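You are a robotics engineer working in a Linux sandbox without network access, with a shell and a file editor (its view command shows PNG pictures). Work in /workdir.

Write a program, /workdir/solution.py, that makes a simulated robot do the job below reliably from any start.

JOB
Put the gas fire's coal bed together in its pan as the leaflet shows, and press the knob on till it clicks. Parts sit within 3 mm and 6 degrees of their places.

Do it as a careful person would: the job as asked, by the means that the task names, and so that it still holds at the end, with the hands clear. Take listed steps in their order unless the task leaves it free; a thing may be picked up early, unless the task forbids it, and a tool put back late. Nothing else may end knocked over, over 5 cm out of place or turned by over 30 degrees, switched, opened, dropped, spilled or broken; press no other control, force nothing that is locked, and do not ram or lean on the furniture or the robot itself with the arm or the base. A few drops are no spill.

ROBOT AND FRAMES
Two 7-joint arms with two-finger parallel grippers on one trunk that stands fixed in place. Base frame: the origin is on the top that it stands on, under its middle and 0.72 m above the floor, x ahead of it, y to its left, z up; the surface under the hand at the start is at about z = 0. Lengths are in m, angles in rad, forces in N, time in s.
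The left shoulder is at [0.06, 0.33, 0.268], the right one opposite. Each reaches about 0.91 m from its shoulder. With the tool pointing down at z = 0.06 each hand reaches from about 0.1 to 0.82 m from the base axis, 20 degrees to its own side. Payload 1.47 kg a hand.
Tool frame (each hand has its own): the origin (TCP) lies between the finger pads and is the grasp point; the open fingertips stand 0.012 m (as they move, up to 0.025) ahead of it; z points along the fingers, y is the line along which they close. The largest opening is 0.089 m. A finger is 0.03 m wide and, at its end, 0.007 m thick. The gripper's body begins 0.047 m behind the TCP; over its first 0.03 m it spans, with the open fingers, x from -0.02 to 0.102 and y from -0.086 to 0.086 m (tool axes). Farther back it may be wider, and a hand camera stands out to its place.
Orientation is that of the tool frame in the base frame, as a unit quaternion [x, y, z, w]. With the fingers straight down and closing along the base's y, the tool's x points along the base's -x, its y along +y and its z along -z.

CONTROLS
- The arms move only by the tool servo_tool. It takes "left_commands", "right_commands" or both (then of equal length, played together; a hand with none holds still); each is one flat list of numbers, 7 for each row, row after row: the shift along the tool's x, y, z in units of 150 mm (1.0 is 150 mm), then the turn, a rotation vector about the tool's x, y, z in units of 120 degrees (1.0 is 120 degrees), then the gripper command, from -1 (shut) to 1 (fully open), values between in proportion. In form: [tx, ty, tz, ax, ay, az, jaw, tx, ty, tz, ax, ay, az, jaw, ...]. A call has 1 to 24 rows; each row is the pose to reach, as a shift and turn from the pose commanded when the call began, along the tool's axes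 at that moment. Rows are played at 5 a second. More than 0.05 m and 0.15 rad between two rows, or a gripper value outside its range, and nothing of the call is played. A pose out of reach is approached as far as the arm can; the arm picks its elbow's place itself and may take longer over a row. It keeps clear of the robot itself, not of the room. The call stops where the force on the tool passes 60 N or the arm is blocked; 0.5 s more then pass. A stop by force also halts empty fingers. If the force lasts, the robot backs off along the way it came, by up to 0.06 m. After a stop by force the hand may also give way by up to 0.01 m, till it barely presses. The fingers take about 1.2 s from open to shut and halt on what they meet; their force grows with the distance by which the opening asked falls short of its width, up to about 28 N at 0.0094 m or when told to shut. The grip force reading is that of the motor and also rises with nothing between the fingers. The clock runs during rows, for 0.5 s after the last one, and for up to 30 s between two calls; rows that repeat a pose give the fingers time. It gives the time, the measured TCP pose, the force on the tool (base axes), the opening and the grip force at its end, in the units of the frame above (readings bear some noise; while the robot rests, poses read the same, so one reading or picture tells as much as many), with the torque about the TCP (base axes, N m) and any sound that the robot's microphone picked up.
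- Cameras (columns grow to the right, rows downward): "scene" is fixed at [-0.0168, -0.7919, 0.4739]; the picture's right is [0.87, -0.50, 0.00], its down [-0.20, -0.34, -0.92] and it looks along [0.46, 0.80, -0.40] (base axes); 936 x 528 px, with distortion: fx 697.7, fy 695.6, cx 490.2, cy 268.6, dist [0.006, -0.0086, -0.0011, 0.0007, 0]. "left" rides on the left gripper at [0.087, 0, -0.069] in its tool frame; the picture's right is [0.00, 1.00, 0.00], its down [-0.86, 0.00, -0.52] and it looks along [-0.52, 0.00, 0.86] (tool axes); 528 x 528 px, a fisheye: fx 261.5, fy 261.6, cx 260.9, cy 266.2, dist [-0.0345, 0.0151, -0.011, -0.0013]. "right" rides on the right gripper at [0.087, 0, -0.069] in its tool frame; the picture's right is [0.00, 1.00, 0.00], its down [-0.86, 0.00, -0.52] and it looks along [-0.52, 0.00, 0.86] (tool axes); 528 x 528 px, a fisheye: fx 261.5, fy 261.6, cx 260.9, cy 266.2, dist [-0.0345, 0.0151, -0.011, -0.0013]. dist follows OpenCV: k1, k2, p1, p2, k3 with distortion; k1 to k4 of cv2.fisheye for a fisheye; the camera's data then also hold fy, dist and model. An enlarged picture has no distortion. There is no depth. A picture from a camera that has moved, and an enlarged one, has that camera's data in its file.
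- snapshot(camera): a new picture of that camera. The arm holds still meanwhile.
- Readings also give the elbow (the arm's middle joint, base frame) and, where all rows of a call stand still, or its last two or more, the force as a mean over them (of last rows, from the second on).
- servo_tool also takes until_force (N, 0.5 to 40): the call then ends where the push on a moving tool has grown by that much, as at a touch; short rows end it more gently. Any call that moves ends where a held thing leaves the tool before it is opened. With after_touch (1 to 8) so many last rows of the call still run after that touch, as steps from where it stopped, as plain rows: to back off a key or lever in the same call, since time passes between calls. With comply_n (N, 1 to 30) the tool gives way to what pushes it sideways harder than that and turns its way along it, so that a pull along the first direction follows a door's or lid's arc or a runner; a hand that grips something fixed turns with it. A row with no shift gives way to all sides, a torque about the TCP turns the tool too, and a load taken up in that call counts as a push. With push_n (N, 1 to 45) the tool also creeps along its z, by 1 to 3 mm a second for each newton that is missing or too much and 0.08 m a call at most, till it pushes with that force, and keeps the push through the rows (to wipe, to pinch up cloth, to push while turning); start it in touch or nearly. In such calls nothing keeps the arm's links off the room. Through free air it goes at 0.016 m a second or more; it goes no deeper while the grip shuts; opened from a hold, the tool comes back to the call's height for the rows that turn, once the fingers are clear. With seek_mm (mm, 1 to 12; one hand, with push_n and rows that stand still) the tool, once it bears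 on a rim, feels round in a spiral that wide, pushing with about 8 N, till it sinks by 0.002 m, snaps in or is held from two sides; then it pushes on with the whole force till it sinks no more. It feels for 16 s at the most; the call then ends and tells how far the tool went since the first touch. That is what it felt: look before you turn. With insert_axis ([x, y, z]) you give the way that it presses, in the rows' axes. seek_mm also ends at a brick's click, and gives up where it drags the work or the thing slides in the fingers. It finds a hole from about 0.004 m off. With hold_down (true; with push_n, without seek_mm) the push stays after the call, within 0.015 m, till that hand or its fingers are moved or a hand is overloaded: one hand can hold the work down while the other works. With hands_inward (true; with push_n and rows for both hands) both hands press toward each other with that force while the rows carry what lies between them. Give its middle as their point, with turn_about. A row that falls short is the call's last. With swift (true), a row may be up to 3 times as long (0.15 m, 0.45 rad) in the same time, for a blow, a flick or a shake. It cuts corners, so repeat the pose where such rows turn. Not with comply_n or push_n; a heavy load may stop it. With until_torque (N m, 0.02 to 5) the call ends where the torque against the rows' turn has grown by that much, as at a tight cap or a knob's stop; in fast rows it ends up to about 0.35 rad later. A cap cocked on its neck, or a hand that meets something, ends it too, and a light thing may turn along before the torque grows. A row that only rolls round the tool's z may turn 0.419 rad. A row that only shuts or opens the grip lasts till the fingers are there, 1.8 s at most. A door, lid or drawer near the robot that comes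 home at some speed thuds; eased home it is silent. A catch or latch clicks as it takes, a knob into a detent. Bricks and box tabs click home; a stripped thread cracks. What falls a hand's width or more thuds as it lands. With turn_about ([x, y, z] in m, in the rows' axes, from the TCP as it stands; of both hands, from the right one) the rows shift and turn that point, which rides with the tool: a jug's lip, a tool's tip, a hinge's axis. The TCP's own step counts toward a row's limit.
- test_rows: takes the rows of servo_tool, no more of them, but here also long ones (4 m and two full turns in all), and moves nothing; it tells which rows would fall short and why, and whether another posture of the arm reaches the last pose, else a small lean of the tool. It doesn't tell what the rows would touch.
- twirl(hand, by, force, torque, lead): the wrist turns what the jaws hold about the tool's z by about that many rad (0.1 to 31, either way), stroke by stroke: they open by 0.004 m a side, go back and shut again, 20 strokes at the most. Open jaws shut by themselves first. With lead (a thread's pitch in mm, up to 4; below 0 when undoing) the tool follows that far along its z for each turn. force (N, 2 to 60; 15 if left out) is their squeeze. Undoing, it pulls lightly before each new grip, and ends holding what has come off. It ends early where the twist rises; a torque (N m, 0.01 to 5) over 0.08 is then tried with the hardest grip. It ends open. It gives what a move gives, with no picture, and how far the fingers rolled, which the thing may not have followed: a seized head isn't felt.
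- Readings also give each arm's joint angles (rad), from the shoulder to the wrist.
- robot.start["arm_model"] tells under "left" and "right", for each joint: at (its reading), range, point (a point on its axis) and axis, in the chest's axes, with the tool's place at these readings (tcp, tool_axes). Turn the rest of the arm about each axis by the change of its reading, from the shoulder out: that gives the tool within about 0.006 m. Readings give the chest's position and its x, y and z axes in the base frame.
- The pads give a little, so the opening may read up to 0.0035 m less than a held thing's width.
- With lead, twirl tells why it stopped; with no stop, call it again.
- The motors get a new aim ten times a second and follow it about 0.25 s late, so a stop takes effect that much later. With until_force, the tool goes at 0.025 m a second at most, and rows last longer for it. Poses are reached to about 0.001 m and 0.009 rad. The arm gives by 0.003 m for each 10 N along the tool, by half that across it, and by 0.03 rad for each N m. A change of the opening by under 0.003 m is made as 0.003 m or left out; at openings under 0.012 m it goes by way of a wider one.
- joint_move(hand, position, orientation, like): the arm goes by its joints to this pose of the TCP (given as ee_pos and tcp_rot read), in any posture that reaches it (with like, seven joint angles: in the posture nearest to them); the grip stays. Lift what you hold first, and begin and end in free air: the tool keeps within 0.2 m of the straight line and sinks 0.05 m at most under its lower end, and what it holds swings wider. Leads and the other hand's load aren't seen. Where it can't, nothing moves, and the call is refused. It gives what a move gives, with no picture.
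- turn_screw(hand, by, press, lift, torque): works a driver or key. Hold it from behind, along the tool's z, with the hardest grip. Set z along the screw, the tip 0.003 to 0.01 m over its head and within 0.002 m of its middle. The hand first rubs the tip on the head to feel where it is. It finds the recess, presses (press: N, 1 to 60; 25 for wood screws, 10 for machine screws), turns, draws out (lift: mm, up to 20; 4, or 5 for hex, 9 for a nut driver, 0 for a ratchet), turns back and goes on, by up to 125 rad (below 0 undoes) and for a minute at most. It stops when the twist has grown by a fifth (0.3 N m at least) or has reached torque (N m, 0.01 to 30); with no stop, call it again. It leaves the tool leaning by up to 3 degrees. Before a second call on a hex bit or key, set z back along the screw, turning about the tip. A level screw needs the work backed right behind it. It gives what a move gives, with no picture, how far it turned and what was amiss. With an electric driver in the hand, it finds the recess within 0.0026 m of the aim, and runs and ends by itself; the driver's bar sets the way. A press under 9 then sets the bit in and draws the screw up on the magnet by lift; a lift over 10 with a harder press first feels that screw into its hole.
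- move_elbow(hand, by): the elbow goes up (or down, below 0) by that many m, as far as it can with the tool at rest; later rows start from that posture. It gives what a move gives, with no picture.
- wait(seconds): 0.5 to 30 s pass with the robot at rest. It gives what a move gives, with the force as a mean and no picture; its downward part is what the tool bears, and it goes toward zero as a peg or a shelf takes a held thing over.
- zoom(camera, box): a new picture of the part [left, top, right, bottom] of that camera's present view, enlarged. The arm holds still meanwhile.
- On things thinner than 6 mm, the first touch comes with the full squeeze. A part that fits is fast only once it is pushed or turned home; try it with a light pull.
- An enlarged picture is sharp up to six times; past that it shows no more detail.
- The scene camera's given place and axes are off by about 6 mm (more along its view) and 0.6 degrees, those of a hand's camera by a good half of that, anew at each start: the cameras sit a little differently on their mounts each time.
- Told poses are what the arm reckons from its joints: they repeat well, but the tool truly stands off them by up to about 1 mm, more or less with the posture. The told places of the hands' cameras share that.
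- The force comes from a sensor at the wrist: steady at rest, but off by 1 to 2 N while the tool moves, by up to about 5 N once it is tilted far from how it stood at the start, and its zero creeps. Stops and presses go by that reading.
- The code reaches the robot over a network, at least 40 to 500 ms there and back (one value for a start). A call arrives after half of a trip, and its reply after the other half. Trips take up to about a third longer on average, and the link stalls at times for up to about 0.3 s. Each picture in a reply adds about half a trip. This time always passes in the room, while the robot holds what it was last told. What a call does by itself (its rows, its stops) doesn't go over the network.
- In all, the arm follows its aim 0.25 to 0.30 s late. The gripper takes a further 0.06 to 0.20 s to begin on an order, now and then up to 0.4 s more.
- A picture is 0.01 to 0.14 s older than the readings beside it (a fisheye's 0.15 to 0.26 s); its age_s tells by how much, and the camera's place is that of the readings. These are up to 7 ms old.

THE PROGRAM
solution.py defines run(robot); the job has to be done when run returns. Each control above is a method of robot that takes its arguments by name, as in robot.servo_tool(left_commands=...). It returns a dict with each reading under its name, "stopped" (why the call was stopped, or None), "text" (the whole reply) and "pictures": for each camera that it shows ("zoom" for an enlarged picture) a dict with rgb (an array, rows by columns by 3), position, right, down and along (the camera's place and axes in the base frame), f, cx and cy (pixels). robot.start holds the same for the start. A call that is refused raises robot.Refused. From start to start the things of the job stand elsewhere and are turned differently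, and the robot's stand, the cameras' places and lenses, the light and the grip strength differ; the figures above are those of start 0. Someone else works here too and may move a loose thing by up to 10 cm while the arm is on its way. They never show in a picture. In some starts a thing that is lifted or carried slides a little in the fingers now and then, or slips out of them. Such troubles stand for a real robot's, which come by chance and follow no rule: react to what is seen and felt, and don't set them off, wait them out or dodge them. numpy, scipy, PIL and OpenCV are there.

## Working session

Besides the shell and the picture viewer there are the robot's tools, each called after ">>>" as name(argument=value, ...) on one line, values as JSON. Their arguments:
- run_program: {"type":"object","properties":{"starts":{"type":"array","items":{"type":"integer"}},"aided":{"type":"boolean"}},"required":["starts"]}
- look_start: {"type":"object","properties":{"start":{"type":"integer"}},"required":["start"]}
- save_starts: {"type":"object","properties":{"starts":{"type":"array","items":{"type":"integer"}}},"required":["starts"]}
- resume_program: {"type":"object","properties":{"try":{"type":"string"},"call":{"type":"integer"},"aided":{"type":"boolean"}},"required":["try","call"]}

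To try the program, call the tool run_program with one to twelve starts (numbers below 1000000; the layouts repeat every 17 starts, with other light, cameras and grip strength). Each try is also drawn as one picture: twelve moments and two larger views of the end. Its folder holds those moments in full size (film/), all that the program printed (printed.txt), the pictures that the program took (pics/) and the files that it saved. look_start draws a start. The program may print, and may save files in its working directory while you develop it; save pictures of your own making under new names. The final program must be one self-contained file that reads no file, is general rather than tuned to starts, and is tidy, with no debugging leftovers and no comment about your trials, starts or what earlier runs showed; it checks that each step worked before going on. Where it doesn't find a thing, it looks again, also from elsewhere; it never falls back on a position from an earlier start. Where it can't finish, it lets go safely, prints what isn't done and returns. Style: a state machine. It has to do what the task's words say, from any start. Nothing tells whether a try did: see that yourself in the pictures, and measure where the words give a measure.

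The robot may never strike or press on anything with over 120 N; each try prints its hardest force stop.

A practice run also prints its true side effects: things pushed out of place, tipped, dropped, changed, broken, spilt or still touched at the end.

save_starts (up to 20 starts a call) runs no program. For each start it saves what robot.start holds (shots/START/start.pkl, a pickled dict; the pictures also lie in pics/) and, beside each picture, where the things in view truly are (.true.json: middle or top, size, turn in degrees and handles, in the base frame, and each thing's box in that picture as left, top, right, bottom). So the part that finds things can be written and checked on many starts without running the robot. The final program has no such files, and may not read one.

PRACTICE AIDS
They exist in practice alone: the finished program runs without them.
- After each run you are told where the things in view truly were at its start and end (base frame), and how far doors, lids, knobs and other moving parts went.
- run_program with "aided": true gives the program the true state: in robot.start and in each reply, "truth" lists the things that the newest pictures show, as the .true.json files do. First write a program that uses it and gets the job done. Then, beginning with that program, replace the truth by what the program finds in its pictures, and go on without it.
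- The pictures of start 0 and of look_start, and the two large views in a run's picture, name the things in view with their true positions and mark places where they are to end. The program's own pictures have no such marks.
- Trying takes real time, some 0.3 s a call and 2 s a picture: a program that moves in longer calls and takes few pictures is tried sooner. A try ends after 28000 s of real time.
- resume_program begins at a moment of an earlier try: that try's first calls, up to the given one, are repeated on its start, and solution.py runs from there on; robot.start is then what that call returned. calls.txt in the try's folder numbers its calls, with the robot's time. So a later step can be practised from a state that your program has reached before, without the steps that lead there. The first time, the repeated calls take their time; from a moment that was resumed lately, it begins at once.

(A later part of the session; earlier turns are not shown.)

```bash
cd /workdir && cat src/a_geom.py src/b_kit.py src/e_arm.py
```

```text
import collections
import functools
import itertools
import math

import cv2
import numpy as np
from scipy.spatial import ConvexHull
from scipy.spatial.transform import Rotation

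MM = 0.001
UP = np.array([0.0, 0.0, 1.0])


# ---------------------------------------------------------------- poses

def pose(t=(0, 0, 0), rotvec=(0, 0, 0)):
    T = np.eye(4)
    T[:3, :3] = cv2.Rodrigues(np.asarray(rotvec, float))[0]
    T[:3, 3] = t
    return T


def flat(x, y, z, yaw):
    return pose((x, y, z), (0, 0, yaw))


def inv(T):
    out = np.eye(4)
    out[:3, :3] = T[:3, :3].T
    out[:3, 3] = -T[:3, :3].T @ T[:3, 3]
    return out


def apply(T, P):
    return np.asarray(P, float) @ T[:3, :3].T + T[:3, 3]


def rotvec_of(T):
    return Rotation.from_matrix(T[:3, :3]).as_rotvec()


def yaw_of(T):
    return math.atan2(T[1, 0], T[0, 0])


def lean_of(T):
    return math.acos(float(np.clip(T[2, 2], -1, 1)))


def wrap(a, period=2 * math.pi):
    return (a + period / 2) % period - period / 2


def shifted(T, d):
    out = T.copy()
    out[:3, 3] += d
    return out


def raised(T, height):
    return shifted(T, height * UP)


def backed(T, distance):
    """A tool's pose drawn back along the tool."""
    return T @ pose((0, 0, -distance))


def turned(x=0.0, y=0.0, z=0.0):
    """A turn by so many degrees about x, then y, then z."""
    return pose(rotvec=Rotation.from_euler("xyz", (x, y, z), degrees=True).as_rotvec())


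def nudged(T, x, about):
    """T shifted by x[:3] and turned by x[3:6] about a point, all in the frame that T is given in."""
    return pose(about + x[:3], x[3:6]) @ shifted(T, -about)


def mm(length):
    return round(length / MM)


def unit(v):
    v = np.asarray(v, float)
    return v / (np.linalg.norm(v, axis=-1, keepdims=True) + 1e-12)


# ---------------------------------------------------------------- shapes

def box(x, y, z):
    """Corners of a box; each argument is a (low, high) pair in mm."""
    return np.array([[a, b, c] for a in x for b in y for c in z], float) * MM


def ring(radius, z, x=0.0, y=0.0, n=24):
    a = np.arange(n) * 2 * math.pi / n
    return np.c_[x + radius * np.cos(a), y + radius * np.sin(a), np.full(n, float(z))] * MM


def rectangle(x, y, z):
    return np.array([[x[0], y[0], z], [x[1], y[0], z], [x[1], y[1], z], [x[0], y[1], z]], float) * MM


class Shape:
    """A rigid thing as convex solids and as points along the edges that a camera can see.

    A `pitted` one has many small dark holes in its faces; glare hides some of the edges of a `shiny` one."""

    def __init__(self, spacing=3.0, pitted=False, shiny=False):
        self.spacing, self.pitted, self.shiny = spacing * MM, pitted, shiny
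        self.solids = []
        self.corners = np.zeros((0, 3))
        self.edges = np.zeros((0, 14))

    def edge(self, a, b, face_a, face_b, outline_only, weight):
        length = np.linalg.norm(b - a)
        n = max(1, round(length / self.spacing))
        t = (np.arange(n)[:, None] + 0.5) / n
        rest = np.r_[(b - a) / length, face_a, face_b, outline_only, weight * min(1.0, length / self.spacing)]
        self.edges = np.vstack([self.edges, np.c_[a + t * (b - a), np.tile(rest, (n, 1))]])

    def solid(self, points, weight=1.0, crease=0.6):
        """Add a convex solid. Edges flatter than `crease` rad count only where they form the outline."""
        hull = ConvexHull(points)
        self.solids.append((points[hull.vertices], np.unique(hull.equations.round(7), axis=0)))
        self.corners = np.vstack([self.corners, points[hull.vertices]])
        for i, (triangle, others) in enumerate(zip(hull.simplices, hull.neighbors)):
            for k, j in enumerate(others):
                face_a, face_b = hull.equations[i, :3], hull.equations[j, :3]
                if j > i and face_a @ face_b < 0.9999 and weight > 0:
                    a, b = points[np.delete(triangle, k)]
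                    self.edge(a, b, face_a, face_b, face_a @ face_b > math.cos(crease), weight)
        return self

    def mark(self, points, weight=1.0, pocket=False):
        """Add a closed line on a top face. The rim of a pocket counts only where it hides the pocket's wall."""
        for a, b in zip(points, np.roll(points, -1, axis=0)):
            wall = unit(np.cross(UP, b - a))
            wall *= np.sign(wall @ (points.mean(axis=0) - a))
            self.edge(a, b, UP, wall if pocket else UP, pocket, weight)
        return self

    def depth_of(self, points):
        """How deep each point (own frame) lies inside the solids; below 0 outside."""
        return np.max([-(points @ planes[:, :3].T + planes[:, 3]).max(axis=1) for _, planes in self.solids], axis=0)

    def hides(self, eye, points, grow=0.0):
        """Which points (own frame) are hidden from the eye by the solids, grown by so many m."""
        hidden = np.zeros(len(points), bool)
        for _, planes in self.solids:
            at_eye = planes[:, :3] @ eye + planes[:, 3] - grow
            at_point = points @ planes[:, :3].T + planes[:, 3] - grow
            with np.errstate(divide="ignore", invalid="ignore"):
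                cut = at_eye / (at_eye - at_point)
            enter = np.where((at_eye > 0) & (at_point <= 0), cut, 0.0).max(axis=1)
            leave = np.where((at_eye <= 0) & (at_point > 0), cut, 1.0).min(axis=1)
            hidden |= (enter < leave) & ~((at_eye > 0) & (at_point > 0)).any(axis=1)
        return hidden


# ---------------------------------------------------------------- the hand (tool frame)

FULL_OPENING, FINGER_HALF = 0.0889, 0.015
TOOL_DOWN = np.diag([1.0, -1.0, -1.0, 1.0])


def fingertip(opening):
    """How far the fingertips stand ahead of the TCP; the fingers swing on links."""
    return math.sqrt(0.055 ** 2 - (0.035465 - (FULL_OPENING - opening) / 2) ** 2) - 0.030039


def tool_pose(point, heading, lean=0.0):
    """The tool pointing down with its camera toward `heading`; a positive lean brings the camera lower."""
    return flat(*point, heading) @ pose(rotvec=(0, lean, 0)) @ TOOL_DOWN


FINGER_BACK = ((7, 0), (7, 9), (8, 18), (13, 24), (15, 36), (21, 44), (29, 51), (37, 58), (42, 70))


@functools.lru_cache(maxsize=None)
def hand_points(opening_mm):
    """Points on the fingers, and points on the rest of the hand."""
    half, tip = opening_mm / 2, fingertip(opening_mm * MM) / MM
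    outline = FINGER_BACK + ((0, 0), (0, 12), (0, 24))
    fingers = [[x, side * (half + out), tip - back]
               for side in (-1, 1) for x in (-15, -5, 5, 15) for out, back in outline]
    body = [[x, y, -47] for x in np.linspace(-30, 30, 6) for y in np.linspace(-55, 55, 10)]
    body += [[x, y, z] for z in (-70, -100, -130) for x in (-38, 0, 38) for y in (-58, -29, 0, 29, 58)]
    camera = [[x, y, z] for x, z in ((50, -80), (62, -72), (74, -64), (86, -58), (98, -52), (106, -64), (112, -78))
              for y in (-14, 0, 14)]
    wrist = np.vstack([ring(52, z, n=12) for z in (-160, -200, -240, -280)])
    return np.array(fingers) * MM, np.vstack([np.array(body + camera) * MM, wrist])


@functools.lru_cache(maxsize=None)
def hand_screen(opening_mm):
    """What the hand hides from its own camera."""
    half, tip = opening_mm / 2, fingertip(opening_mm * MM) / MM
    shape = Shape().solid(box((-36, 36), (-58, 58), (-150, -51)), 0.0)
    for side in (-1, 1):
        for outline in (((0, 0), (8, 0), (15, 24), (15, 38), (0, 38)), ((0, 36), (17, 36), (44, 62), (-8, 80))):
            points = [[x, side * max(half + out, min(back / 5, 7)), tip - back]
                      for x in (-16, 16) for out, back in outline]
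            shape.solid(np.array(points) * MM, 0.0)
    return shape


@functools.lru_cache(maxsize=None)
def hand_shape(opening_mm):
    """The whole hand with its camera and wrist, as something for the other hand to keep clear of."""
    shape = Shape().solid(box((36, 112), (-15, 15), (-95, -54)), 0.0)
    shape.solid(np.vstack([ring(54, z, n=12) for z in (-150, -300)]), 0.0)
    for corners, _ in hand_screen(opening_mm).solids:
        shape.solid(corners, 0.0)
    return shape


def open_fingers():
    """The outline of the fully opened fingers' ends."""
    shape = Shape(1.0)
    for side in (-1, 1):
        shape.solid(box((-15, 15), (46.4 * side, 51.4 * side), (-30, 12)), crease=3)
        shape.solid(box((-14, 14), (44.4 * side, 46.4 * side), (-30, 11)), crease=3)
    shape.edges = shape.edges[shape.edges[:, 2] > -4 * MM]
    return shape


# ---------------------------------------------------------------- the kit (sizes in mm)

def block(half_x, half_y, height, bevel=0.3):
    return box((bevel - half_x, half_x - bevel), (bevel - half_y, half_y - bevel), (0, height - bevel))


def pan_shape():
    shape = Shape(4).solid(block(145, 85, 34))
    shape.solid(box((-205, -145), (-75, 60), (0, 5)), 0.3)
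    shape.solid(box((-194, -162), (-65, -25), (5, 34)), 0.7)
    shape.solid(np.vstack([ring(11, z, -178, -45, 16) for z in (34, 44)]), 0.3)
    shape.solid(np.vstack([ring(4, z, -178, -45, 8) for z in (44, 57)]), 0.0)
    shape.solid(box((-183, -173), (-25, 40), (5, 24)), 0.0)
    pockets = [((-102, 102), (15.5, 69.5)), ((-102, 102), (-38.5, 3.5)), ((113, 131), (-38, 70)),
               ((-131, -113), (-38, 70)), ((80, 100), (-73.5, -59.5)), ((-100, -80), (-73.5, -59.5))]
    for x, y in pockets:
        shape.mark(rectangle(x, y, 34), 0.7, pocket=True)
    return shape


def leaflet_shape():
    board = [[x, y + d, z] for x in (-210, 210) for y, z in ((-96, 2), (54, 265)) for d in (0, 3)]
    shape = Shape(10).solid(np.array(board) * MM)
    shape.solid(box((-210, 210), (-92, 96), (0, 3)), 0.0)
    prop = [[x, y, z] for x in (-190, 190) for y, z in ((-88, 3), (50, 3), (20, 190))]
    return shape.solid(np.array(prop) * MM, 0.0)


HOLES = (-0.064, 0.0, 0.064)


def support_shape():
    shape = Shape().solid(block(100, 25, 50, 0.4))
    for x in HOLES:
        shape.mark(ring(15.4, 50, x / MM), 0.8, pocket=True)
    return shape


def cheek_shape():
    outline = ((-51.7, 0), (51.7, 0), (51.7, 99.7), (20, 99.7), (-51.7, 48))
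    shape = Shape().solid(np.array([[x, y, z] for x in (-6.8, 6.8) for y, z in outline]) * MM, crease=0.5)
    shape.edges[np.abs(shape.edges[:, 3]) > 0.9, 13] *= 3
    return shape


def fret_shape():
    shape = Shape(shiny=True)
    for z in ((16.2, 23.8), (50.2, 59.8)):
        shape.solid(box((-124.8, 124.8), (-4.8, 4.8), z))
    for side in (-1, 1):
        shape.solid(box((82 * side, 98 * side), (-4.8, 4.8), (0, 16)), 0.5)
        finial = [ring(r, z, 117 * side, n=12) for r, z in ((3, 60), (5, 65), (1, 73))]
        shape.solid(np.vstack(finial), 3.0, crease=3)
    return shape


def coal_shape():
    lump = [[14.8, 4.8, 8.0], [-12.3, 10.0, 8.0], [13.5, -9.2, 8.0], [-2.1, -15.9, 8.0], [8.0, 14.3, 8.0],
            [-13.4, -10.6, 8.0], [18.2, 13.1, 13.5], [23.0, -0.6, 14.7], [-5.1, 21.7, 15.3], [11.6, -19.3, 15.3],
            [-19.8, 10.9, 15.5], [-22.7, -1.5, 15.6], [-8.8, -20.8, 18.1], [-21.8, 6.7, 27.0], [21.5, -7.1, 27.5],
            [-2.6, 21.8, 28.2], [0.6, 22.2, 28.5], [-2.4, -22.4, 29.4], [-5.1, -22.1, 29.5], [-19.4, -12.0, 29.6],
            [19.7, 10.8, 30.0], [-13.7, -1.4, 36.3], [14.2, -0.9, 39.0], [8.3, 10.3, 39.0], [-6.4, 11.6, 40.7],
            [-2.8, -13.1, 41.6]]
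    shape = Shape(1.5).solid(np.array(lump) * MM, crease=3)
    shape.edges[shape.edges[:, 2] < 9.7 * MM, 13] *= 0.3
    return shape.solid(np.vstack([ring(11.4, 0, n=16), ring(12, 13, n=16)]), crease=3)


def knob_shape():
    body = np.vstack([ring(16.7, 0), ring(17.1, 3), ring(17.1, 19), ring(15.4, 22)])
    return Shape(1.5).solid(body, 0.6, crease=3).mark(ring(11.2, 22.3), 1.5)


Grip = collections.namedtuple("Grip", "tool width cost")
ALL_ROUND = range(0, 360, 15)


def grips(width, points, headings, leans, lie=np.eye(4), cost=0.0):
    """Grips from above on a part that lies like `lie`, as poses of the tool in the part's frame.

    The points (mm, the best first) are for the fingertips' middle; headings and leans are in degrees."""
    found = []
    for point, heading, lean in itertools.product(np.array(points), np.radians(headings), np.radians(leans)):
        tips = apply(lie, point * MM) + FINGER_HALF * abs(math.sin(lean)) * UP
        tool = inv(lie) @ backed(tool_pose(tips, heading, lean), fingertip(width * MM))
        found.append(Grip(tool, width * MM, cost + 6 * abs(lean) + np.linalg.norm(point - points[0]) / 8))
    return found


class Kind:
    """A sort of thing. `turns` tells in how many turns about its upright it is the same (0: in any).

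    Parts also have the `depth` of their seat, their grips, and `falls`: other ways than upright that they may lie."""

    def __init__(self, name, shape, turns=0, paints=(), depth=0, grips=(), falls=()):
        self.name, self.shape, self.turns, self.paints = name, shape, turns, paints
        self.depth, self.grips = depth * MM, grips
        self.lies = [self.resting(lie, 0.0) for lie in (np.eye(4), *falls)]
        low, high = shape.corners.min(axis=0), shape.corners.max(axis=0)
        self.middle, self.half_size = (low + high) / 2, (high - low) / 2
        self.radius = np.linalg.norm(shape.corners - self.middle, axis=1).max()
        self.bulk = Shape().solid(shape.corners, 0.0)
        points = np.random.default_rng(0).uniform(low, high, (3000, 3))
        self.inner = points[shape.depth_of(points) > 3 * MM][:32]

    def lowest(self, where):
        return apply(where, self.shape.corners)[:, 2].min()

    def resting(self, where, height):
        return raised(where, height - self.lowest(where))

    def grips_at(self, where):
        return self.grips


class RoundKind(Kind):
    """A part that can be taken from any side: across its `waist`, with the fingertips a little past it."""

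    def __init__(self, name, shape, paints, depth, width, waist, past, falls=()):
        super().__init__(name, shape, 0, paints, depth, (), falls)
        self.width, self.waist, self.past = width * MM, waist * MM, past * MM

    def grips_at(self, where):
        upright = lean_of(where) < 0.2
        first = yaw_of(where) if upright else math.atan2(where[1, 2], where[0, 2])
        floor = self.lowest(where) + (self.waist - self.past if upright else 0.003)
        leans = (0, -20, 15, 25, 35, -45, 50) if upright else (0, -15, 15, -30, 30, -45, -60)
        found = []
        for heading, lean in itertools.product(first + np.radians(ALL_ROUND), np.radians(leans)):
            tips = backed(tool_pose(apply(where, self.waist * UP), heading, lean), -self.past)
            tips = raised(tips, max(0.0, floor + FINGER_HALF * abs(math.sin(lean)) - tips[2, 3]))
            tool = inv(where) @ backed(tips, fingertip(self.width))
            if self.waist > self.width / 2 or abs(tool[2, 1]) < 0.15:
                found.append(Grip(tool, self.width, 6 * abs(lean) + 10 * abs(tool[2, 1])))
        return found


def bar_grips(width, height, tips, offsets):
    upright = grips(width, [(x, 0, z) for z in tips for x in offsets], (0, 180), (0, -15, 20))
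    on_side = [grips(height, [(x, side * (width / 2 - 10), height / 2) for x in (-45, 45)], (0, 180), (0, -25),
                     turned(x=-90 * side)) for side in (-1, 1)]
    return upright + on_side[0] + on_side[1]


def cheek_grips():
    """By its faces from any edge; lying flat, across the wedge that its slope makes with another edge."""
    found = grips(14, [(0, 14, 62), (0, 30, 68)], (90, 270), (0, -15, 15, 25, -35))
    for point, turn in (((0, 20, 45), 90), ((0, 8, 30), 180), ((0, -22, 25), 270), ((0, -2, 52), -36)):
        found += grips(14, [point], (90, 270), (0, -25, 25), turned(x=turn), 6.0)
    for side in (-1, 1):
        lie = turned(y=90 * side)
        found += grips(69, [(4 * side, -30.8, 28.3)], (90 - 17.9 * side, 270 - 17.9 * side), (0,), lie)
        found += grips(56, [(4 * side, -49.8, 22.1)], (90 - 17.9 * side, 270 - 17.9 * side), (0,), lie, 5.0)
    return found


def fret_grips():
    """By its top rail, so that the camera sees both ends; lying flat, across its rails."""
    found = []
    for side in (-1, 1):
        found += grips(10, [(16 * side, 0, 40)], (90 - 90 * side,), (12,))
        found += grips(10, [(16 * side, 0, 41)], (90 - 90 * side,), (0, -15, 22), cost=6.0)
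        found += grips(44, [(x, 2.5 * side, 38) for x in (-38, 38)], (0, 180), (0, -15), turned(x=-90 * side))
    return found


# Log brightness, red against blue and green against both, beside the gripper's grey; then their spreads.
PAPER = ((-0.05, 0.03, 0.00), (0.25, 0.10, 0.05))
STEEL = ((-0.40, -0.01, 0.00), (0.25, 0.10, 0.04))
SLATE = ((-0.72, 0.03, 0.00), (0.30, 0.11, 0.04))
BLACK = ((-1.25, 0.02, 0.00), (0.25, 0.11, 0.05))
CREAM = ((-0.15, 0.22, 0.05), (0.30, 0.11, 0.05))
CARD = ((-0.35, 0.27, 0.06), (0.35, 0.11, 0.05))
BRICK = ((-0.85, 0.55, -0.08), (0.40, 0.21, 0.12))
BRASS = ((-0.35, 0.88, 0.26), (0.50, 0.33, 0.13))

PAN = Kind("burner pan", pan_shape(), 1, [STEEL])
LEAFLET = Kind("leaflet", leaflet_shape(), 1, [PAPER])
RACK = Kind("cheek rack", Shape().solid(block(55, 65, 22)), 2, [CARD, BRICK])
STAND = Kind("fret stand", Shape().solid(block(110, 25, 22)), 2, [CARD, BRASS])
PLAQUE = Kind("burner plaque", Shape(pitted=True).solid(block(100, 19, 26)), 2, [CREAM], 10,
              bar_grips(38, 26, (14,), (0, -25, 25, -50, 50)), [turned(y=12), turned(x=30), turned(x=90)])
SUPPORT = Kind("coal support", support_shape(), 2, [SLATE], 10,
               bar_grips(50, 50, (27, 34), (0, -20, 20)), [turned(y=12), turned(x=30), turned(x=90)])
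CHEEK = Kind("side cheek", cheek_shape(), 1, [BRICK], 16, cheek_grips(),
             [turned(y=side * angle) for side in (-1, 1) for angle in (90, 65, 35, 115)] + [turned(x=-90)]
             + [turned(x=angle) @ turned(y=side * 90) for side in (-1, 1) for angle in (-25, 25)])
FRET = Kind("brass fret", fret_shape(), 2, [BRASS], 16, fret_grips(),
            [turned(x=angle) for angle in (90, 65, 35, 115)] + [turned(x=90, y=angle) for angle in (-10, 10)]
            + [turned(y=8)])
COAL = RoundKind("moulded coal", coal_shape(), [BLACK], 8, 46, 24, 12)
KNOB = RoundKind("valve knob", knob_shape(), [BLACK, SLATE, BRASS], 14, 34, 11, 6, [turned(x=90), turned(x=180)])

# The holders that parts come in, with their places there; and all pairs of things of which one sits in the other.
HOLDER_FLOOR = 0.008
HOLDERS = {CHEEK: (RACK, [flat(x, 0, HOLDER_FLOOR, yaw) for x in (-0.03, 0.03) for yaw in (0, math.pi)]),
           FRET: (STAND, [flat(0, 0, HOLDER_FLOOR, 0)])}
SOCKETS = [{RACK, CHEEK}, {STAND, FRET}, {SUPPORT, COAL}]
SOCKETS += [{PAN, kind} for kind in (PLAQUE, SUPPORT, CHEEK, FRET, KNOB)]

# The leaflet's steps in their order: the part, and where its foot sits in the pan's frame.
STEPS = [(kind, pose(np.array(foot) * MM)) for kind, foot in (
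    (PLAQUE, (0, -17.5, 24)), (SUPPORT, (0, 42.5, 24)), (CHEEK, (-122, 16, 18)), (CHEEK, (122, 16, 18)),
    (FRET, (0, -66.5, 18)), (COAL, (0, 42.5, 66)), (COAL, (-64, 42.5, 66)), (COAL, (64, 42.5, 66)),
    (KNOB, (-178, -45, 44)))]


class Thing:
    """A thing at its pose. `score` tells how well the pictures bore that out, from 0 to 1."""

    def __init__(self, kind, where, score=0.0):
        self.kind, self.pose, self.score = kind, where, score

    @property
    def middle(self):
        return apply(self.pose, self.kind.middle)

    @property
    def inner(self):
        return apply(self.pose, self.kind.inner)

    @property
    def surface(self):
        return apply(self.pose, self.kind.shape.edges[::3, :3])

    def gap(self, points):
        """A lower bound of the distance from these points to the thing; below 0 inside it."""
        own = apply(inv(self.pose), points)
        far = (np.abs(own - self.kind.middle) - self.kind.half_size).max(axis=1)
        own = own[far < 0.04]
        if not len(own):
            return far.min()
        return -(self.kind.bulk if self.kind is FRET else self.kind.shape).depth_of(own).max()


# ---------------------------------------------------------------- the arms

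ROW_SHIFT, ROW_TURN = 0.04, 0.13
ROWS_PER_CALL = 20
WRIST_BACK, WRIST_OFFSET = 0.247, 0.076
ARM_SHORTEST, ARM_LONGEST, MOST_TWIST = 0.1, 0.642, 2.75

# Points of the hand, each with the distance that the robot likes to keep between it and the arm's column.
KNUCKLES = np.array([(x, side * y, z, room) for side in (-1, 1)
                     for x, y, z, room in ((0, 0.045, 0.02, 0.095), (0.01, 0.04, -0.07, 0.12))])
PARKED_JOINTS = [-1.0, -0.6, 0.0, 2.25, 0.0, 1.45, 0.0]


def between(a, b, share):
    turn = pose(rotvec=share * rotvec_of(inv(a) @ b))
    return shifted(a @ turn, share * (b[:3, 3] - a[:3, 3]))


def apart(a, b):
    """Distance and angle between two poses."""
    return np.linalg.norm(a[:3, 3] - b[:3, 3]), np.linalg.norm(rotvec_of(inv(a) @ b))


def line(a, b, step=ROW_SHIFT):
    distance, angle = apart(a, b)
    n = max(1, math.ceil(max(distance / step, angle / ROW_TURN)))
    return [between(a, b, (i + 1) / n) for i in range(n)]


class Arm:
    """One arm: its readings, the pose it was last told to take, and the calls that move it."""

    def __init__(self, robot, readings, name):
        self.robot, self.readings, self.name = robot, readings, name
        self.side = 1 if name == "left" else -1
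        chest = np.array(robot.start["chest position"])
        self.shoulder = chest + np.array(robot.start["arm_model"][name]["point"][0]) @ robot.start["chest axes"]
        self.aim = self.tool
        self.order = self.opening
        self.mount = np.eye(4)
        self.grey = np.zeros(3)
        self.heard = []
        self.load, self.gripped, self.slide = None, np.eye(4), np.zeros(6)
        self.parked = self.placed([0.3, self.side, 0.34, 0, 0, 0])

    def read(self, key):
        return self.readings[f"{self.name}_{key}"]

    @property
    def tool(self):
        return pose(self.read("ee_pos"), Rotation.from_quat(self.read("tcp_rot")).as_rotvec())

    @property
    def opening(self):
        return float(np.clip(self.read("grip_width"), 0, FULL_OPENING))

    @property
    def in_hand(self):
        """The pose of the load in the tool's frame."""
        return nudged(self.gripped, self.slide, np.zeros(3))

    @property
    def holding(self):
        return self.order == 0 and self.opening > 0.004

    def call(self, control, **arguments):
        reply = getattr(self.robot, control)(**arguments)
        self.readings.update(reply)
        if reply.get("heard"):
            self.heard.append(str(reply["heard"]))
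        return reply

    def rows(self, poses):
        jaw = 2 * self.order / FULL_OPENING - 1
        numbers, turn = [], np.zeros(3)
        for step in (inv(self.aim) @ p for p in poses):
            short = rotvec_of(step)
            turn = min((short, short - 2 * math.pi * unit(short)), key=lambda r: np.linalg.norm(r - turn))
            numbers += [*step[:3, 3] / 0.15, *turn / math.radians(120), jaw]
        return {f"{self.name}_commands": [float(n) for n in numbers]}

    def play(self, poses, **options):
        """Go through the poses. Tells whether the last one was reached."""
        for first in range(0, len(poses), ROWS_PER_CALL):
            chunk = poses[first:first + ROWS_PER_CALL]
            reply = self.call("servo_tool", **self.rows(chunk), **options)
            distance, angle = apart(chunk[-1], self.tool)
            self.aim = chunk[-1] if distance < 0.9 * MM and angle < 0.007 else self.tool
            if reply["stopped"] or distance > 8 * MM or angle > 0.06:
                return False
        return True

    def move(self, target, step=ROW_SHIFT, **options):
        return self.play(line(self.aim, target, step), **options)

    def grip(self, opening):
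        self.order = min(opening, FULL_OPENING)
        self.call("servo_tool", **self.rows([self.aim]))

    def unwind(self):
        """Go by the joints to the parking pose, with the elbow up."""
        try:
            self.call("joint_move", hand=self.name, position=self.parked[:3, 3].tolist(), like=PARKED_JOINTS,
                      orientation=Rotation.from_matrix(self.parked[:3, :3]).as_quat().tolist())
        except self.robot.Refused:
            return
        self.aim = self.tool

    def rest(self, seconds=0.5):
        self.call("wait", seconds=seconds)

    def can_follow(self, *legs):
        """Ask the robot whether it can go through these lists of poses; it moves nothing."""
        spare = (24 - 2 * len(legs)) / sum(len(leg) for leg in legs)
        poses = [leg[i] for leg in legs
                 for i in np.unique(np.linspace(0, len(leg) - 1, 2 + int(spare * len(leg))).round().astype(int))]
        try:
            return "fall short" not in self.robot.test_rows(**self.rows(poses))["text"]
        except self.robot.Refused:
            return False

    def polar(self, T):
        """A pose as radius, bearing and height from the shoulder, the hand's tilt and its twist."""
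        x, y = T[:2, 3] - self.shoulder[:2]
        bearing = math.atan2(y, x)
        local = flat(0, 0, 0, -bearing) @ T @ TOOL_DOWN
        tilt = unit(np.cross(UP, local[:3, 2])) * lean_of(local)
        twist = yaw_of(pose(rotvec=-tilt) @ local)
        if abs(twist) > MOST_TWIST + 0.1:
            wrist = self.side * self.read("joint angles")[6]
            twist = wrist + wrap(twist - wrist)
        return np.r_[math.hypot(x, y), bearing, T[2, 3], tilt[:2], twist]

    def placed(self, polar):
        radius, bearing, height, tilt_x, tilt_y, twist = polar
        hand = pose((radius, 0, height), (tilt_x, tilt_y, 0)) @ flat(0, 0, 0, twist) @ TOOL_DOWN
        return flat(*self.shoulder[:2], 0, bearing) @ hand

    def sweep(self, corners):
        """Poses along polar corners, near enough to each other to be rows."""
        poses = []
        for a, b in zip(corners, corners[1:]):
            d = np.abs(b - a)
            length = math.hypot(d[0], d[2], d[1] * max(a[0], b[0]))
            angle = abs(b[1] + b[5] - a[1] - a[5]) + math.hypot(d[3], d[4]) + 0.6 * d[1]
            n = math.ceil(max(length / ROW_SHIFT, angle / ROW_TURN) - 1e-6)
            poses += [self.placed(a + (b - a) * (i + 1) / n) for i in range(n)]
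        return poses

    def stretch(self, T):
        """How far the wrist is from the shoulder with the tool at T."""
        wrist = T[:3, 3] - WRIST_BACK * T[:3, 2] - self.shoulder
        along = wrist @ T[:3, 2]
        return math.hypot(along, np.linalg.norm(wrist - along * T[:3, 2]) - WRIST_OFFSET)

    def from_column(self, T, back=WRIST_BACK):
        """How far the wrist, or another point behind the TCP, is from the arm's column with the tool at T."""
        return np.linalg.norm((backed(T, back)[:3, 3] - self.shoulder)[:2])

    def lifted(self, T, height):
        """The pose after a lift from T: straight up, or along the tool where the arm's own column is in the way."""
        roomy = self.from_column(T) > 0.23 and self.from_column(T, 0.0) > 0.13
        return raised(T, height) if roomy else backed(T, height / -T[2, 2])

    def strain(self, T):
        """How awkward a pose is for this arm; infinite where it is out of reach."""
        stretch, from_column, (_, bearing, _, _, _, twist) = self.stretch(T), self.from_column(T), self.polar(T)
        too_twisted = abs(twist) > MOST_TWIST or abs(bearing) > 2.3
        if not ARM_SHORTEST < stretch < ARM_LONGEST or from_column < 0.175 or too_twisted:
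            return math.inf
        lacking = KNUCKLES[:, 3] - np.linalg.norm((apply(T, KNUCKLES[:, :3]) - self.shoulder)[:, :2], axis=1)
        cramped = max(0.0, (0.22 - from_column) / 0.012, lacking.max() / 0.004)
        far = max(0.0, stretch - 0.55) / 0.05
        return cramped ** 2 + far ** 2 + (twist / 1.8) ** 4 + max(0.0, -self.side * bearing - 0.9) * 2

    def look(self):
        """A picture of the hand's camera, taken at rest."""
        self.rest()
        picture = self.robot.snapshot(camera=self.name)["pictures"][self.name]
        return View(picture, self, self.tool, self.opening)
```

```bash
cd /workdir && cat src/f_plan.py src/i_run.py devlog.py drop.py
```

```text
# ---------------------------------------------------------------- keeping clear

HIGHEST, CRUISE, CLEAR, NARROW, MARGIN = 0.42, 0.15, 0.025, 0.004, 0.002
LOOK_BACK = 0.07

COLUMN = Kind("column", Shape().solid(np.vstack([ring(64, -20, n=12), ring(64, 12, n=12)]), 0.0)
              .solid(np.vstack([ring(46, z, n=12) for z in (0, 330)]), 0.0))
MAST = Kind("mast", Shape().solid(np.vstack([ring(50, z, n=12) for z in (0, 100)]), 0.0)
            .solid(np.vstack([ring(25, z, n=12) for z in (0, 700)]), 0.0))

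# The room to leave to whatever stands beyond a side edge of the table.
BEYOND = Kind("things beyond the table", Shape().solid(box((-900, 900), (15, 500), (-50, 180)), 0.0))


@functools.lru_cache(maxsize=None)
def hand_kind(opening_mm):
    return Kind("hand", hand_shape(opening_mm))


def hand_at(T, opening):
    return Thing(hand_kind(mm(opening)), T)


def whole_hand(opening):
    return np.vstack(hand_points(mm(opening)))


def clearance(points, things):
    return min((thing.gap(points) for thing in things), default=1.0)


def crowding(T, opening, things, table, margin=MARGIN):
    """The cost of coming to T along the tool and of rising from it; infinite where the hand would touch."""
    fingers, body = (apply(T, p) for p in hand_points(mm(opening)))
    if body[:, 2].min() < table + 0.006 + margin or fingers[:, 2].min() < table - 0.001 + margin:
        return math.inf
    points = np.vstack([fingers, body])
    steps = [0.025 * UP] + [-back * T[:3, 2] for back in (0, 0.02, 0.045, LOOK_BACK)]
    gap = clearance(np.vstack([points + step for step in steps]), things)
    return math.inf if gap < margin else (max(0.0, 0.016 - gap) / 0.005) ** 2


def arches(arm, a, b, lowest):
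    """Polar corners of ways from a to b that rise, go over and come down, the lowest first."""
    for height in np.arange(max(a[2], b[2], lowest), max(HIGHEST, a[2], b[2]) + 0.01, 0.03):
        for nearest, farthest in ((0.25 if abs(a[1] - b[1]) > 0.3 else 0.2, 1.0), (0.26, 0.5), (0.3, 0.36)):
            out, over = a.copy(), b.copy()
            for corner in (out, over):
                corner[0], corner[2] = np.clip(corner[0], nearest, farthest), height
                while arm.stretch(arm.placed(corner)) > ARM_LONGEST and corner[0] > 0.3:
                    corner[0] -= 0.005
            yield [a, out, over, b]


def detours(a, b):
    """Polar corners of ways from a to b by other postures."""
    for radius, height, share in np.random.default_rng(0).uniform((0.28, 0.18, 0), (0.45, 0.36, 1), (24, 3)):
        out, over = (np.r_[radius, end[1], height, share * end[3:]] for end in (a, b))
        yield [a, out, over, b]


def routes(arm, start, end, points, things, table, lowest=0.0):
    """Ways from start to end on which these points of the tool keep clear of the things and the table."""
    def gaps(poses):
        moved = np.vstack([apply(T, points) for T in poses])
        return np.minimum([thing.gap(moved) for thing in things] + [moved[:, 2].min() - table], CLEAR)

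    a, b, at_ends = arm.polar(start), arm.polar(end), gaps([start, end])
    needed, tight = at_ends - 0.2 * np.abs(at_ends) - 0.001, []
    for ways in (arches(arm, a, b, lowest), detours(a, b)):
        clear = 0
        for corners in ways:
            poses = arm.sweep(corners) or [end]
            passed = poses + [between(p, q, 0.5) for p, q in zip([start] + poses, poses)]
            far = [T for T in passed if min(apart(T, start)[0], apart(T, end)[0]) >= 0.05]
            least, midway = gaps(passed), gaps(far).min() if far else CLEAR
            if (least >= needed).all() and midway >= CLEAR:
                yield poses
                clear += 1
            elif (least >= np.minimum(needed, NARROW)).all() and midway >= NARROW:
                tight.append((-least.min() - midway, len(tight), poses))
            if clear == 4:
                break
    for _, _, poses in sorted(tight)[:4]:
        yield poses


def viewpoints(arm, target, distance, things, heading, slant):
    """Tool poses from which the hand's camera looks down on a point, or at a slant, the handiest first."""
    choices, twist = [], arm.polar(arm.aim)[5]
    for towards, lean, farther in itertools.product(np.radians(range(0, 360, 30)), (0.0, -0.3, 0.3), (0.0, 0.06)):
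        T = tool_pose(target, towards, lean) @ pose((0.015 if slant else -0.07, 0, -distance - farther))
        cost = arm.strain(T) + 3 * abs(lean - 0.3 * slant) + 20 * farther + 4 * abs(wrap(towards - heading))
        if cost < math.inf and clearance(apply(T, whole_hand(FULL_OPENING)), things) > CLEAR:
            choices.append((cost + 0.3 * abs(arm.polar(T)[5] - twist), len(choices), T))
    return [T for _, _, T in sorted(choices)]


# ---------------------------------------------------------------- choosing a grip and a goal

ROOMS_TO_GRIP = ((0.020, 0.0), (0.008, 3.0))
ROOM_TO_RELEASE = 0.010
STEEPEST = math.radians(66)
ROUNDABOUT, PER_TILT = 30.0, 16.0
MEETING_POINTS = ((0.33, 0.0, 0.21), (0.30, 0.0, 0.28))

Pick = collections.namedtuple("Pick", "cost thing arm grip opening")
Goal = collections.namedtuple("Goal", "cost way place taker", defaults=[None])


def cheapest(choices):
    return sorted((choice for choice in choices if choice.cost < math.inf), key=lambda choice: choice.cost)


def same_places(kind, where):
    """The poses in which a part fills the same place."""
    count = kind.turns or 24
    return [where @ flat(0, 0, 0, 2 * math.pi * i / count) for i in range(count)]


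def varied(grip):
    for aside, back, pitch in itertools.product((0, -1, 1), (0, 1), (0, -1, 1)):
        tool = grip.tool @ pose((0.006 * aside, 0, -0.004 * back), (0, 0.13 * pitch, 0))
        yield Grip(tool, grip.width, grip.cost + 3 * abs(aside) + 6 * back + abs(pitch))


def effort(arm, T):
    if lean_of(T @ TOOL_DOWN) > STEEPEST:
        return math.inf
    return max(arm.strain(T), arm.strain(backed(T, LOOK_BACK)))


class Planner:
    """Weighs the ways to bring a part to a seat: straight, by way of the other hand, or by way of the table.

    Without a seat the part is only to be put aside. Where it is `tight`, the hand may come up to other things, and
    slightly shifted and tipped grips are tried as well."""

    def __init__(self, scene, thing, seat, tight=False):
        self.scene, self.thing, self.kind, self.seat, self.tight = scene, thing, thing.kind, seat, tight
        self.others, self.table, self.margin = scene.others(thing), scene.table, 0.0 if tight else MARGIN
        self.placing_costs = {}

    def pick(self, arm, where, grip, others):
        T = where @ grip.tool
        cost = grip.cost + effort(arm, T)
        if cost == math.inf or crowding(T, grip.width, others, self.table, self.margin) == math.inf:
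            return Pick(math.inf, self.thing, arm, grip, FULL_OPENING)
        crowded, opening = min((crowding(T, opening, others, self.table, self.margin) + extra, opening)
                               for room, extra in ROOMS_TO_GRIP for opening in [min(grip.width + room, FULL_OPENING)])
        return Pick(cost + crowded, self.thing, arm, grip, opening)

    def placing(self, arm, place, grip):
        """The cost of having the part at a place and letting go of it there."""
        T = place @ grip.tool
        key = (arm.name, mm(grip.width), *(T.round(4).ravel() + 0.0))
        if key not in self.placing_costs:
            cost = effort(arm, T)
            if cost < math.inf:
                cost += crowding(T, grip.width + ROOM_TO_RELEASE, self.others, self.table, self.margin)
            self.placing_costs[key] = cost
        return self.placing_costs[key]

    def places(self):
        """The ways in which the part fits its seat, each with a cost.

        A coal is best put as the leaflet draws it, and a bar is best turned the shorter way, clockwise if in doubt."""
        def second_best(place):
            if self.kind.turns == 2:
                return math.cos(yaw_of(place) - yaw_of(self.thing.pose) + math.pi / 4) < 0
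            return self.kind is COAL and apart(place, self.seat)[1] > 0.1

        places = [] if self.seat is None else same_places(self.kind, self.seat)
        return [(place, 12.0 * second_best(place)) for place in places]

    def seatings(self, arm, grip):
        return cheapest(Goal(self.placing(arm, place, grip) + cost, "seat", place) for place, cost in self.places)

    def clear_of_others(self, place):
        return clearance(Thing(self.kind, place).surface, self.others)

    def passings(self, giver, grip):
        """Places in the air where both hands meet in a V and the other one takes the part for its seat."""
        taker, goals = self.scene.partner(giver), []
        for second in self.kind.grips:
            a, b = grip.tool[:3, 2], second.tool[:3, 2]
            onward = self.seatings(taker, second) if -0.6 < a @ b < 0.5 else []
            if not onward:
                continue
            level = pose(rotvec=Rotation.align_vectors([(0, -giver.side, 0), -UP], unit([a - b, a + b]))[0].as_rotvec())
            level = shifted(level, -apply(level, (grip.tool[:3, 3] + second.tool[:3, 3]) / 2))
            for point, yaw in itertools.product(MEETING_POINTS, (0.0, -0.4, 0.4)):
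                place = flat(*point, yaw) @ level
                cost = ROUNDABOUT + onward[0].cost + self.placing(giver, place, grip) + 20 * point[2] + abs(yaw)
                if cost < math.inf and self.clear_of_others(place) > CLEAR:
                    taking = self.pick(taker, place, second, self.others + [hand_at(place @ grip.tool, grip.width)])
                    cost += crowding(place @ grip.tool, grip.width + ROOM_TO_RELEASE,
                                     [hand_at(place @ second.tool, second.width)], self.table)
                    goals.append(Goal(cost + taking.cost, "hand", place, taking))
        return cheapest(goals)

    def landing(self, grip):
        """The pose nearest to upright in which the part can be put on the table in this grip, and its cost."""
        axis = grip.tool[:3, 2] - 0.001 * grip.tool[:3, 0]
        swing = unit(np.cross(UP, axis)) * math.acos(np.clip(-axis[2], -1, 1))
        for share in np.linspace(0, 1, 19):
            lie = self.kind.resting(pose(rotvec=share * swing), self.table)
            T = lie @ grip.tool
            if lean_of(T @ TOOL_DOWN) < STEEPEST - 0.05 and crowding(T, grip.width, [], self.table, self.margin) == 0:
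                break
        topples = self.kind in HOLDERS and share > 0
        cost = ROUNDABOUT + 10 + PER_TILT * lean_of(lie) + 100 * topples
        return shifted(lie, -apply(lie, self.kind.middle) * (1, 1, 0)), cost

    def spots(self):
        """Free places on the table, each with its cost: the best are roomy and handy for the arm by the seat."""
        aim = self.thing.middle if self.seat is None else self.seat[:3, 3]
        shoulder = min((arm.shoulder for arm in self.scene.arms), key=lambda point: np.linalg.norm(point - aim))
        spots = []
        for spot in self.scene.table_grid():
            room = clearance(np.array([[*spot, self.table + 0.02]]), self.others)
            cost = 120 * max(0.0, 0.08 + 0.6 * self.kind.radius - room) + 6 * np.linalg.norm(spot - self.thing.middle[:2])
            if room > 0.05:
                spots.append((cost + 25 * abs(np.linalg.norm(spot - shoulder[:2]) - 0.42), *spot))
        return sorted(spots)

    def set_downs(self, arm, grip):
        lie, landing = self.landing(grip)
        spots = [spot for spot in self.spots if 0.22 < np.linalg.norm(spot[1:] - arm.shoulder[:2]) < 0.66]
        rough = cheapest(Goal(landing + cost + effort(arm, place @ grip.tool), "table", place)
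                         for cost, x, y in spots[:8] for yaw in np.radians(range(0, 360, 30))
                         for place in [flat(x, y, 0, yaw) @ lie])
        return cheapest(goal._replace(cost=goal.cost + self.placing(arm, goal.place, grip) + max(0.0, 10 - 200 * room))
                        for goal in rough[:30] if (room := self.clear_of_others(goal.place)) > 0.015)

    def goals(self, arm, grip):
        """What an arm can do with the part in this grip, the best first."""
        straight = self.seatings(arm, grip)
        yield from (goal for goal in straight[:3] if goal.cost < ROUNDABOUT)
        yield from cheapest([goal for goal in straight[:3] if goal.cost >= ROUNDABOUT]
                            + self.passings(arm, grip)[:3] + self.set_downs(arm, grip)[:4])

    def picks(self):
        grips = self.kind.grips_at(self.thing.pose)
        if self.tight:
            grips = [other for grip in grips for other in varied(grip)]
        return cheapest(self.pick(arm, self.thing.pose, grip, self.others) for arm in self.scene.arms for grip in grips)

    def straight_moves(self):
        return [(pick, goal) for pick in self.picks for goal in self.seatings(pick.arm, pick.grip)[:1]]

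    def roundabout_moves(self):
        picks, most = sorted(self.picks, key=lambda pick: pick.cost + self.landing(pick.grip)[1]), 20 if self.tight else 6
        picks = [pick for arm in self.scene.arms for pick in [pick for pick in picks if pick.arm is arm][:most]]
        return [(pick, goal) for pick in picks
                for goal in self.passings(pick.arm, pick.grip)[:2] + self.set_downs(pick.arm, pick.grip)[:1]]

    def shifts(self):
        """Level shifts that bring the part to more room without meeting anything, each with its cost."""
        now, found = self.clear_of_others(self.thing.pose), []
        for along in ring(1000, 0, n=24):
            for distance in np.arange(0.01, 0.125, 0.01):
                room = self.clear_of_others(shifted(self.thing.pose, distance * along))
                if room < min(now, NARROW) - MARGIN or not self.scene.over_table(self.thing.middle + distance * along):
                    break
                if distance > 0.025:
                    found.append((400 * max(0.0, 0.05 - room) + 20 * abs(distance - 0.08), distance, *along))
        return sorted(found)

    def shoves(self):
        """Ways to push the part along with shut fingers, for where it can't be gripped."""
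        thing, found = self.thing, []
        low = np.r_[thing.middle[:2], self.kind.lowest(thing.pose) + 0.004]
        height = min(0.02, max(0.0, thing.middle[2] - low[2] - 0.01))
        best = {tuple(along): (cost, distance) for cost, distance, *along in reversed(self.shifts())}
        for (along, (cost, distance)), turn, lean in itertools.product(best.items(), range(4), (0.0, -0.26, -0.5, 0.26)):
            along, tips = np.array(along), low + (height + FINGER_HALF * abs(math.sin(lean))) * UP
            T = backed(tool_pose(tips, math.atan2(along[1], along[0]) + turn * math.pi / 2, lean), fingertip(0.0))
            while crowding(T, 0.0, [thing], -1.0, NARROW) == math.inf:
                T = shifted(T, -NARROW * along)
            way = [shifted(T, share * (distance + NARROW) * along) for share in np.linspace(0, 1, 5)]
            cost += max(crowding(each, 0.0, self.others, self.table) for each in way) + 6 * abs(lean) + 3 * (turn % 2 == 0)
            grip, goal = Grip(inv(thing.pose) @ T, 0.0, 0.0), Goal(cost, "shove", way[-1] @ inv(T) @ thing.pose)
            found += [(Pick(effort(arm, T) + effort(arm, way[-1]), thing, arm, grip, 0.0), goal) for arm in self.scene.arms]
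        return sorted((move for move in found if move_cost(move) < math.inf), key=move_cost)[:24]


def presses(scene, knob):
    """Ways to set shut fingers on the middle of the knob, the best first. Leaning ones touch it with their edge."""
    top, others, choices = apply(knob.pose, 2 * KNOB.middle), scene.others(knob), []
    for arm, heading, lean in itertools.product(scene.arms, np.radians(ALL_ROUND), (0.0, 0.2, 0.35)):
        T = tool_pose(top, heading, lean) @ pose((-0.9 * FINGER_HALF * (lean > 0), 0, -fingertip(0.0)))
        cost = arm.strain(T) + 20 * lean + (arm is not scene.active) + crowding(T, 0.0, others, scene.table)
        choices.append(Pick(cost, knob, arm, Grip(inv(knob.pose) @ T, 0.0, 0.0), 0.0))
    return cheapest(choices)


def move_cost(move):
    return move[0].cost + move[1].cost


def moves(scene, things, seat, tight=False):
    """Pairs of a pick and a goal for any of these parts, the best first."""
    planners, most = [Planner(scene, thing, seat, tight) for thing in things], 60 if tight else 24
    straight = sorted((move for planner in planners for move in planner.straight_moves()), key=move_cost)[:most]
    yield from (move for move in straight if move_cost(move) < ROUNDABOUT)
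    yield from sorted([move for move in straight if move_cost(move) >= ROUNDABOUT]
                      + [move for planner in planners for move in planner.roundabout_moves()], key=move_cost)[:most]


def run(robot):
    Job(robot).run()


import pickle as _pickle, time as _time, traceback as _tb
np.set_printoptions(precision=2,suppress=True,linewidth=200)
_F=open("dev.txt","w")
def say(*a): print(*a,file=_F,flush=True)
KINDS={k.name:k for k in (PAN,RACK,STAND,PLAQUE,SUPPORT,CHEEK,FRET,COAL,KNOB)}; KINDS["gas fire leaflet"]=LEAFLET
class Spy:
    def __init__(s, robot):
        s.r=robot; s.start=robot.start; s.Refused=robot.Refused; s.n=0; s.log=[]; s.tag=""; s.job=None
        s.st={k:v for k,v in robot.start.items() if k not in("pictures","arm_model","text")}; s.truth=robot.start.get("truth") or []; s.low={}
    def __getattr__(s, name):
        f=getattr(s.r,name)
        def g(**kw):
            s.n+=1
            try: r=f(**kw)
            except s.Refused as e: say("      REFUSED",name,s.n,str(e)[:200]); raise
            if name=="test_rows" and "fall short" in r["text"]: say("      test_rows",s.n,r["text"][:160].replace("\n"," "))
            if "push_n" in kw: h="left" if "left_commands" in kw else "right"; say("      push",kw["push_n"],h,r[h+"_ee_pos"],r[h+"_tcp_rot"],r[h+"_wrist_force"])
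            if name=="joint_move": say("      joint_move",kw["hand"],s.n,r["stopped"])
            if name not in("snapshot","zoom","test_rows"):
                s.st.update({k:v for k,v in r.items() if k not in("pictures","text","truth")})
                if r.get("heard"): say("      HEARD",r["heard"],"call",s.n)
                if r.get("stopped") and ("as much as was asked" not in r["stopped"] or not s.tag.startswith(("insert","press","set_down"))): say("      STOPPED call",s.n,r["stopped"][:100])
                for h in("left","right"):
                    if h+"_elbow" in r and r[h+"_elbow"][2]<s.low.get(h,(9,))[0]: s.low[h]=(r[h+"_elbow"][2],s.n)
            if r.get("pictures"):
                s.truth=r.get("truth") or []; j=s.job
                k=list(r["pictures"])[0]
                s.log.append(dict(n=s.n,tag=s.tag,cam=kw.get("camera"),key=k,st=dict(s.st),truth=s.truth,pic={a:b for a,b in r["pictures"][k].items() if a!="rgb"},
                    things=[(t.kind.name,t.pose.copy(),t in j.scene.seated,j.pick is not None and t is j.part) for t in j.scene.things],mounts={a.name:a.mount for a in j.arms},
                    gripped={a.name:(a.gripped,a.slide) for a in j.arms},table=j.scene.table,ground=j.scene.ground,on_table=list(j.scene.on_table)))
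            return r
        return g
    def off(s,t):
        ts=[x for x in s.truth if KINDS.get(x["name"]) is t.kind]
        if not ts: return ""
        P=apply(t.pose,t.kind.shape.corners); c=t.middle
        if t.kind is COAL: c=apply(t.pose,(0,0,0.021))
        x=min(ts,key=lambda x:np.linalg.norm(c-x["centre"])); e=(c-x["centre"])*1000
        return "err %s tilt %.0f/%s dyaw %.0f"%(e.round(1),math.degrees(lean_of(t.pose)),x["tilt"],math.degrees(wrap(yaw_of(t.pose)-math.radians(x["yaw"]),2*math.pi/(t.kind.turns or 1))))
def _wrap(cls,name,after):
    f=getattr(cls,name)
    def g(self,*a,**k):
        r=f(self,*a,**k); after(self,r,*a,**k); return r
    g.__name__=name
    setattr(cls,name,g)
def _t(t): return "%s %.2f at %s lean %.0f"%(t.kind.name,t.score,(t.middle*1000).round(),math.degrees(lean_of(t.pose))) if t else "None"
HOOKS=[]
def run(robot):
    global refine, holes_seen
    hs=holes_seen
    def holes_seen(v,t,o):
        r=hs(v,t,o); say("      holes %.1f lean %.0f views %d"%(r,math.degrees(lean_of(t.pose)),len(v))); return r
    spy=Spy(robot); job=spy.job=Job(spy); t0=_time.process_time(); seq=[]; last={}
    plain=refine
    def refine(views,thing,*a,**k):
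        r=plain(views,thing,*a,**k)
        if thing.kind is PAN and a[1:] and a[1] is PAN_DRIFT: last["pan"]=r.score
        return r
    _wrap(Scene,"guesses",lambda s,r,v,k,*a,**kw: say("    guesses",k.name,len(v),[(round(float(t.score),2),(t.middle*1000).round().astype(int).tolist(),round(math.degrees(lean_of(t.pose)))) for t in r[:3]]))
    _wrap(Scene,"closer",lambda s,r,g,*a: say("    closer",_t(r),spy.off(r),"call",spy.n))
    _wrap(Scene,"calibrate",lambda s,r,a: say("    calib",a.name,bool(r),(a.mount[:3,3]*1000).round(1),(rotvec_of(a.mount)*1000).round(1),spy.off(s.pan)))
    _wrap(Scene,"travel",lambda s,r,a,*x,**k: r or say("      travel failed",a.name,a.polar(a.aim),a.polar(x[0]),"call",spy.n))
    _wrap(Scene,"recheck",lambda s,r,v,t: say("    recheck",r,spy.off(t)))
    _wrap(Scene,"follow_pan",lambda s,r,v: say("    pan",r,"%.2f"%last.get("pan",0),spy.off(s.pan)))
    _wrap(Scene,"hunt",lambda s,r,k,*a: say("    HUNT",k.name,_t(r),spy.off(r) if r else ""))
    def watched(j,r):
        if r is None: say("    not held",j.arm.opening); return
        d=j.arm.slide; say("    held %.2f"%j.part.score,"slid",(d[:3]*1000).round(1),np.degrees(d[3:]).round(1),spy.off(j.part))
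    _wrap(Job,"watch_part",watched)
    _wrap(Job,"take",lambda j,r,p: r or say("    TAKE FAILED",p.arm.name,spy.st[p.arm.name+"_grip_width"]))
    _wrap(Job,"insert",lambda j,r: say("    ->",r.__name__,"miss",j.misses))
    def sat(s,r,t,foot):
        d=inv(s.pan.pose@foot)@t.pose; say("    sits",r,t.kind.name,"%.2f"%t.score,(d[:3,3]*1000).round(1),"%.1f deg"%math.degrees(turned_from(t,s.pan.pose@foot)),spy.off(t))
    _wrap(Scene,"sits",sat)
    try:
        state=job.start
        while state:
            name=state.__name__; m=job.pick; spy.tag=name+(" "+m.thing.kind.name if m and name not in("choose","inspect") else "")
            if name not in("choose","release"): say(spy.tag,"call",spy.n,"t %.0f cpu %.0f"%(spy.st["time"],_time.process_time()-t0))
            state=state(); seq.append(name)
            for hook in HOOKS: state=hook(job,name,state) or state
            if m and state and state.__name__=="look_again": say("    TRUTH",[(x["centre"],x["size"],x["yaw"],x["tilt"]) for x in spy.truth if KINDS.get(x["name"]) is m.thing.kind])
            if name=="choose" and state.__name__=="approach": m=job.pick; say("CHOSE",m.thing.kind.name,m.arm.name,"step",job.step,"cost %.1f"%m.cost,"lean %.0f"%math.degrees(lean_of(m.thing.pose@m.grip.tool@TOOL_DOWN)),"width %.3f open %.3f"%(m.grip.width,m.opening))
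            if name=="carry" and job.goal: say("    GOAL",job.goal.way,"%.1f"%job.goal.cost,"yaw %.0f"%math.degrees(yaw_of(job.goal.place)),"tilt %.0f"%math.degrees(lean_of(job.goal.place)))
    except Exception: say(_tb.format_exc()); print("CRASH",_tb.format_exc()[-300:])
    finally:
        say("END",job.trouble or "ok","calls",spy.n,"pics",len(spy.log),"t %.0f cpu %.0f"%(spy.st["time"],_time.process_time()-t0),"elbows",spy.low,{k:seq.count(k) for k in("grasp","insert","lost","look_again","locate","hand_over","set_down","press") if seq.count(k)})
        _pickle.dump(spy.log,open("log.pkl","wb"))

SALT,CHANCE=3,dict(plaque=0.3,support=0.3,cheek=0.3,fret=0.4,coal=0.2,knob=0.4)
_D={}
def _drop_hook(job,name,state):
    if "rng" not in _D:
        _D.update(rng=np.random.default_rng([SALT]+[abs(int(x*1e4)) for x in job.robot.start["left_ee_pos"]+job.robot.start["right_ee_pos"]]),done=set(),row=None)
        play=Arm.play
        def dropping(arm,poses,**k):
            if _D["row"] is None or not arm.load: return play(arm,poses,**k)
            row,_D["row"]=_D["row"],None
            play(arm,poses[:row],**k)
            say("    DROP",arm.load.kind.name,"row %d of %d"%(row,len(poses)),"at",(apply(arm.tool@arm.in_hand,arm.load.kind.middle)*1000).round(),"call",job.robot.n)
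            arm.grip(arm.opening+0.007); arm.move(raised(arm.aim,0.03)); arm.grip(0.0); return False
        Arm.play=dropping
    if name=="lift" and state.__name__=="carry" and job.step is not None and job.step not in _D["done"]:
        _D["done"].add(job.step); u,share=_D["rng"].uniform(size=2)
        if u<CHANCE[job.part.kind.name.split()[-1]]: _D["row"]=1+int(share*6)
HOOKS.append(_drop_hook)
```

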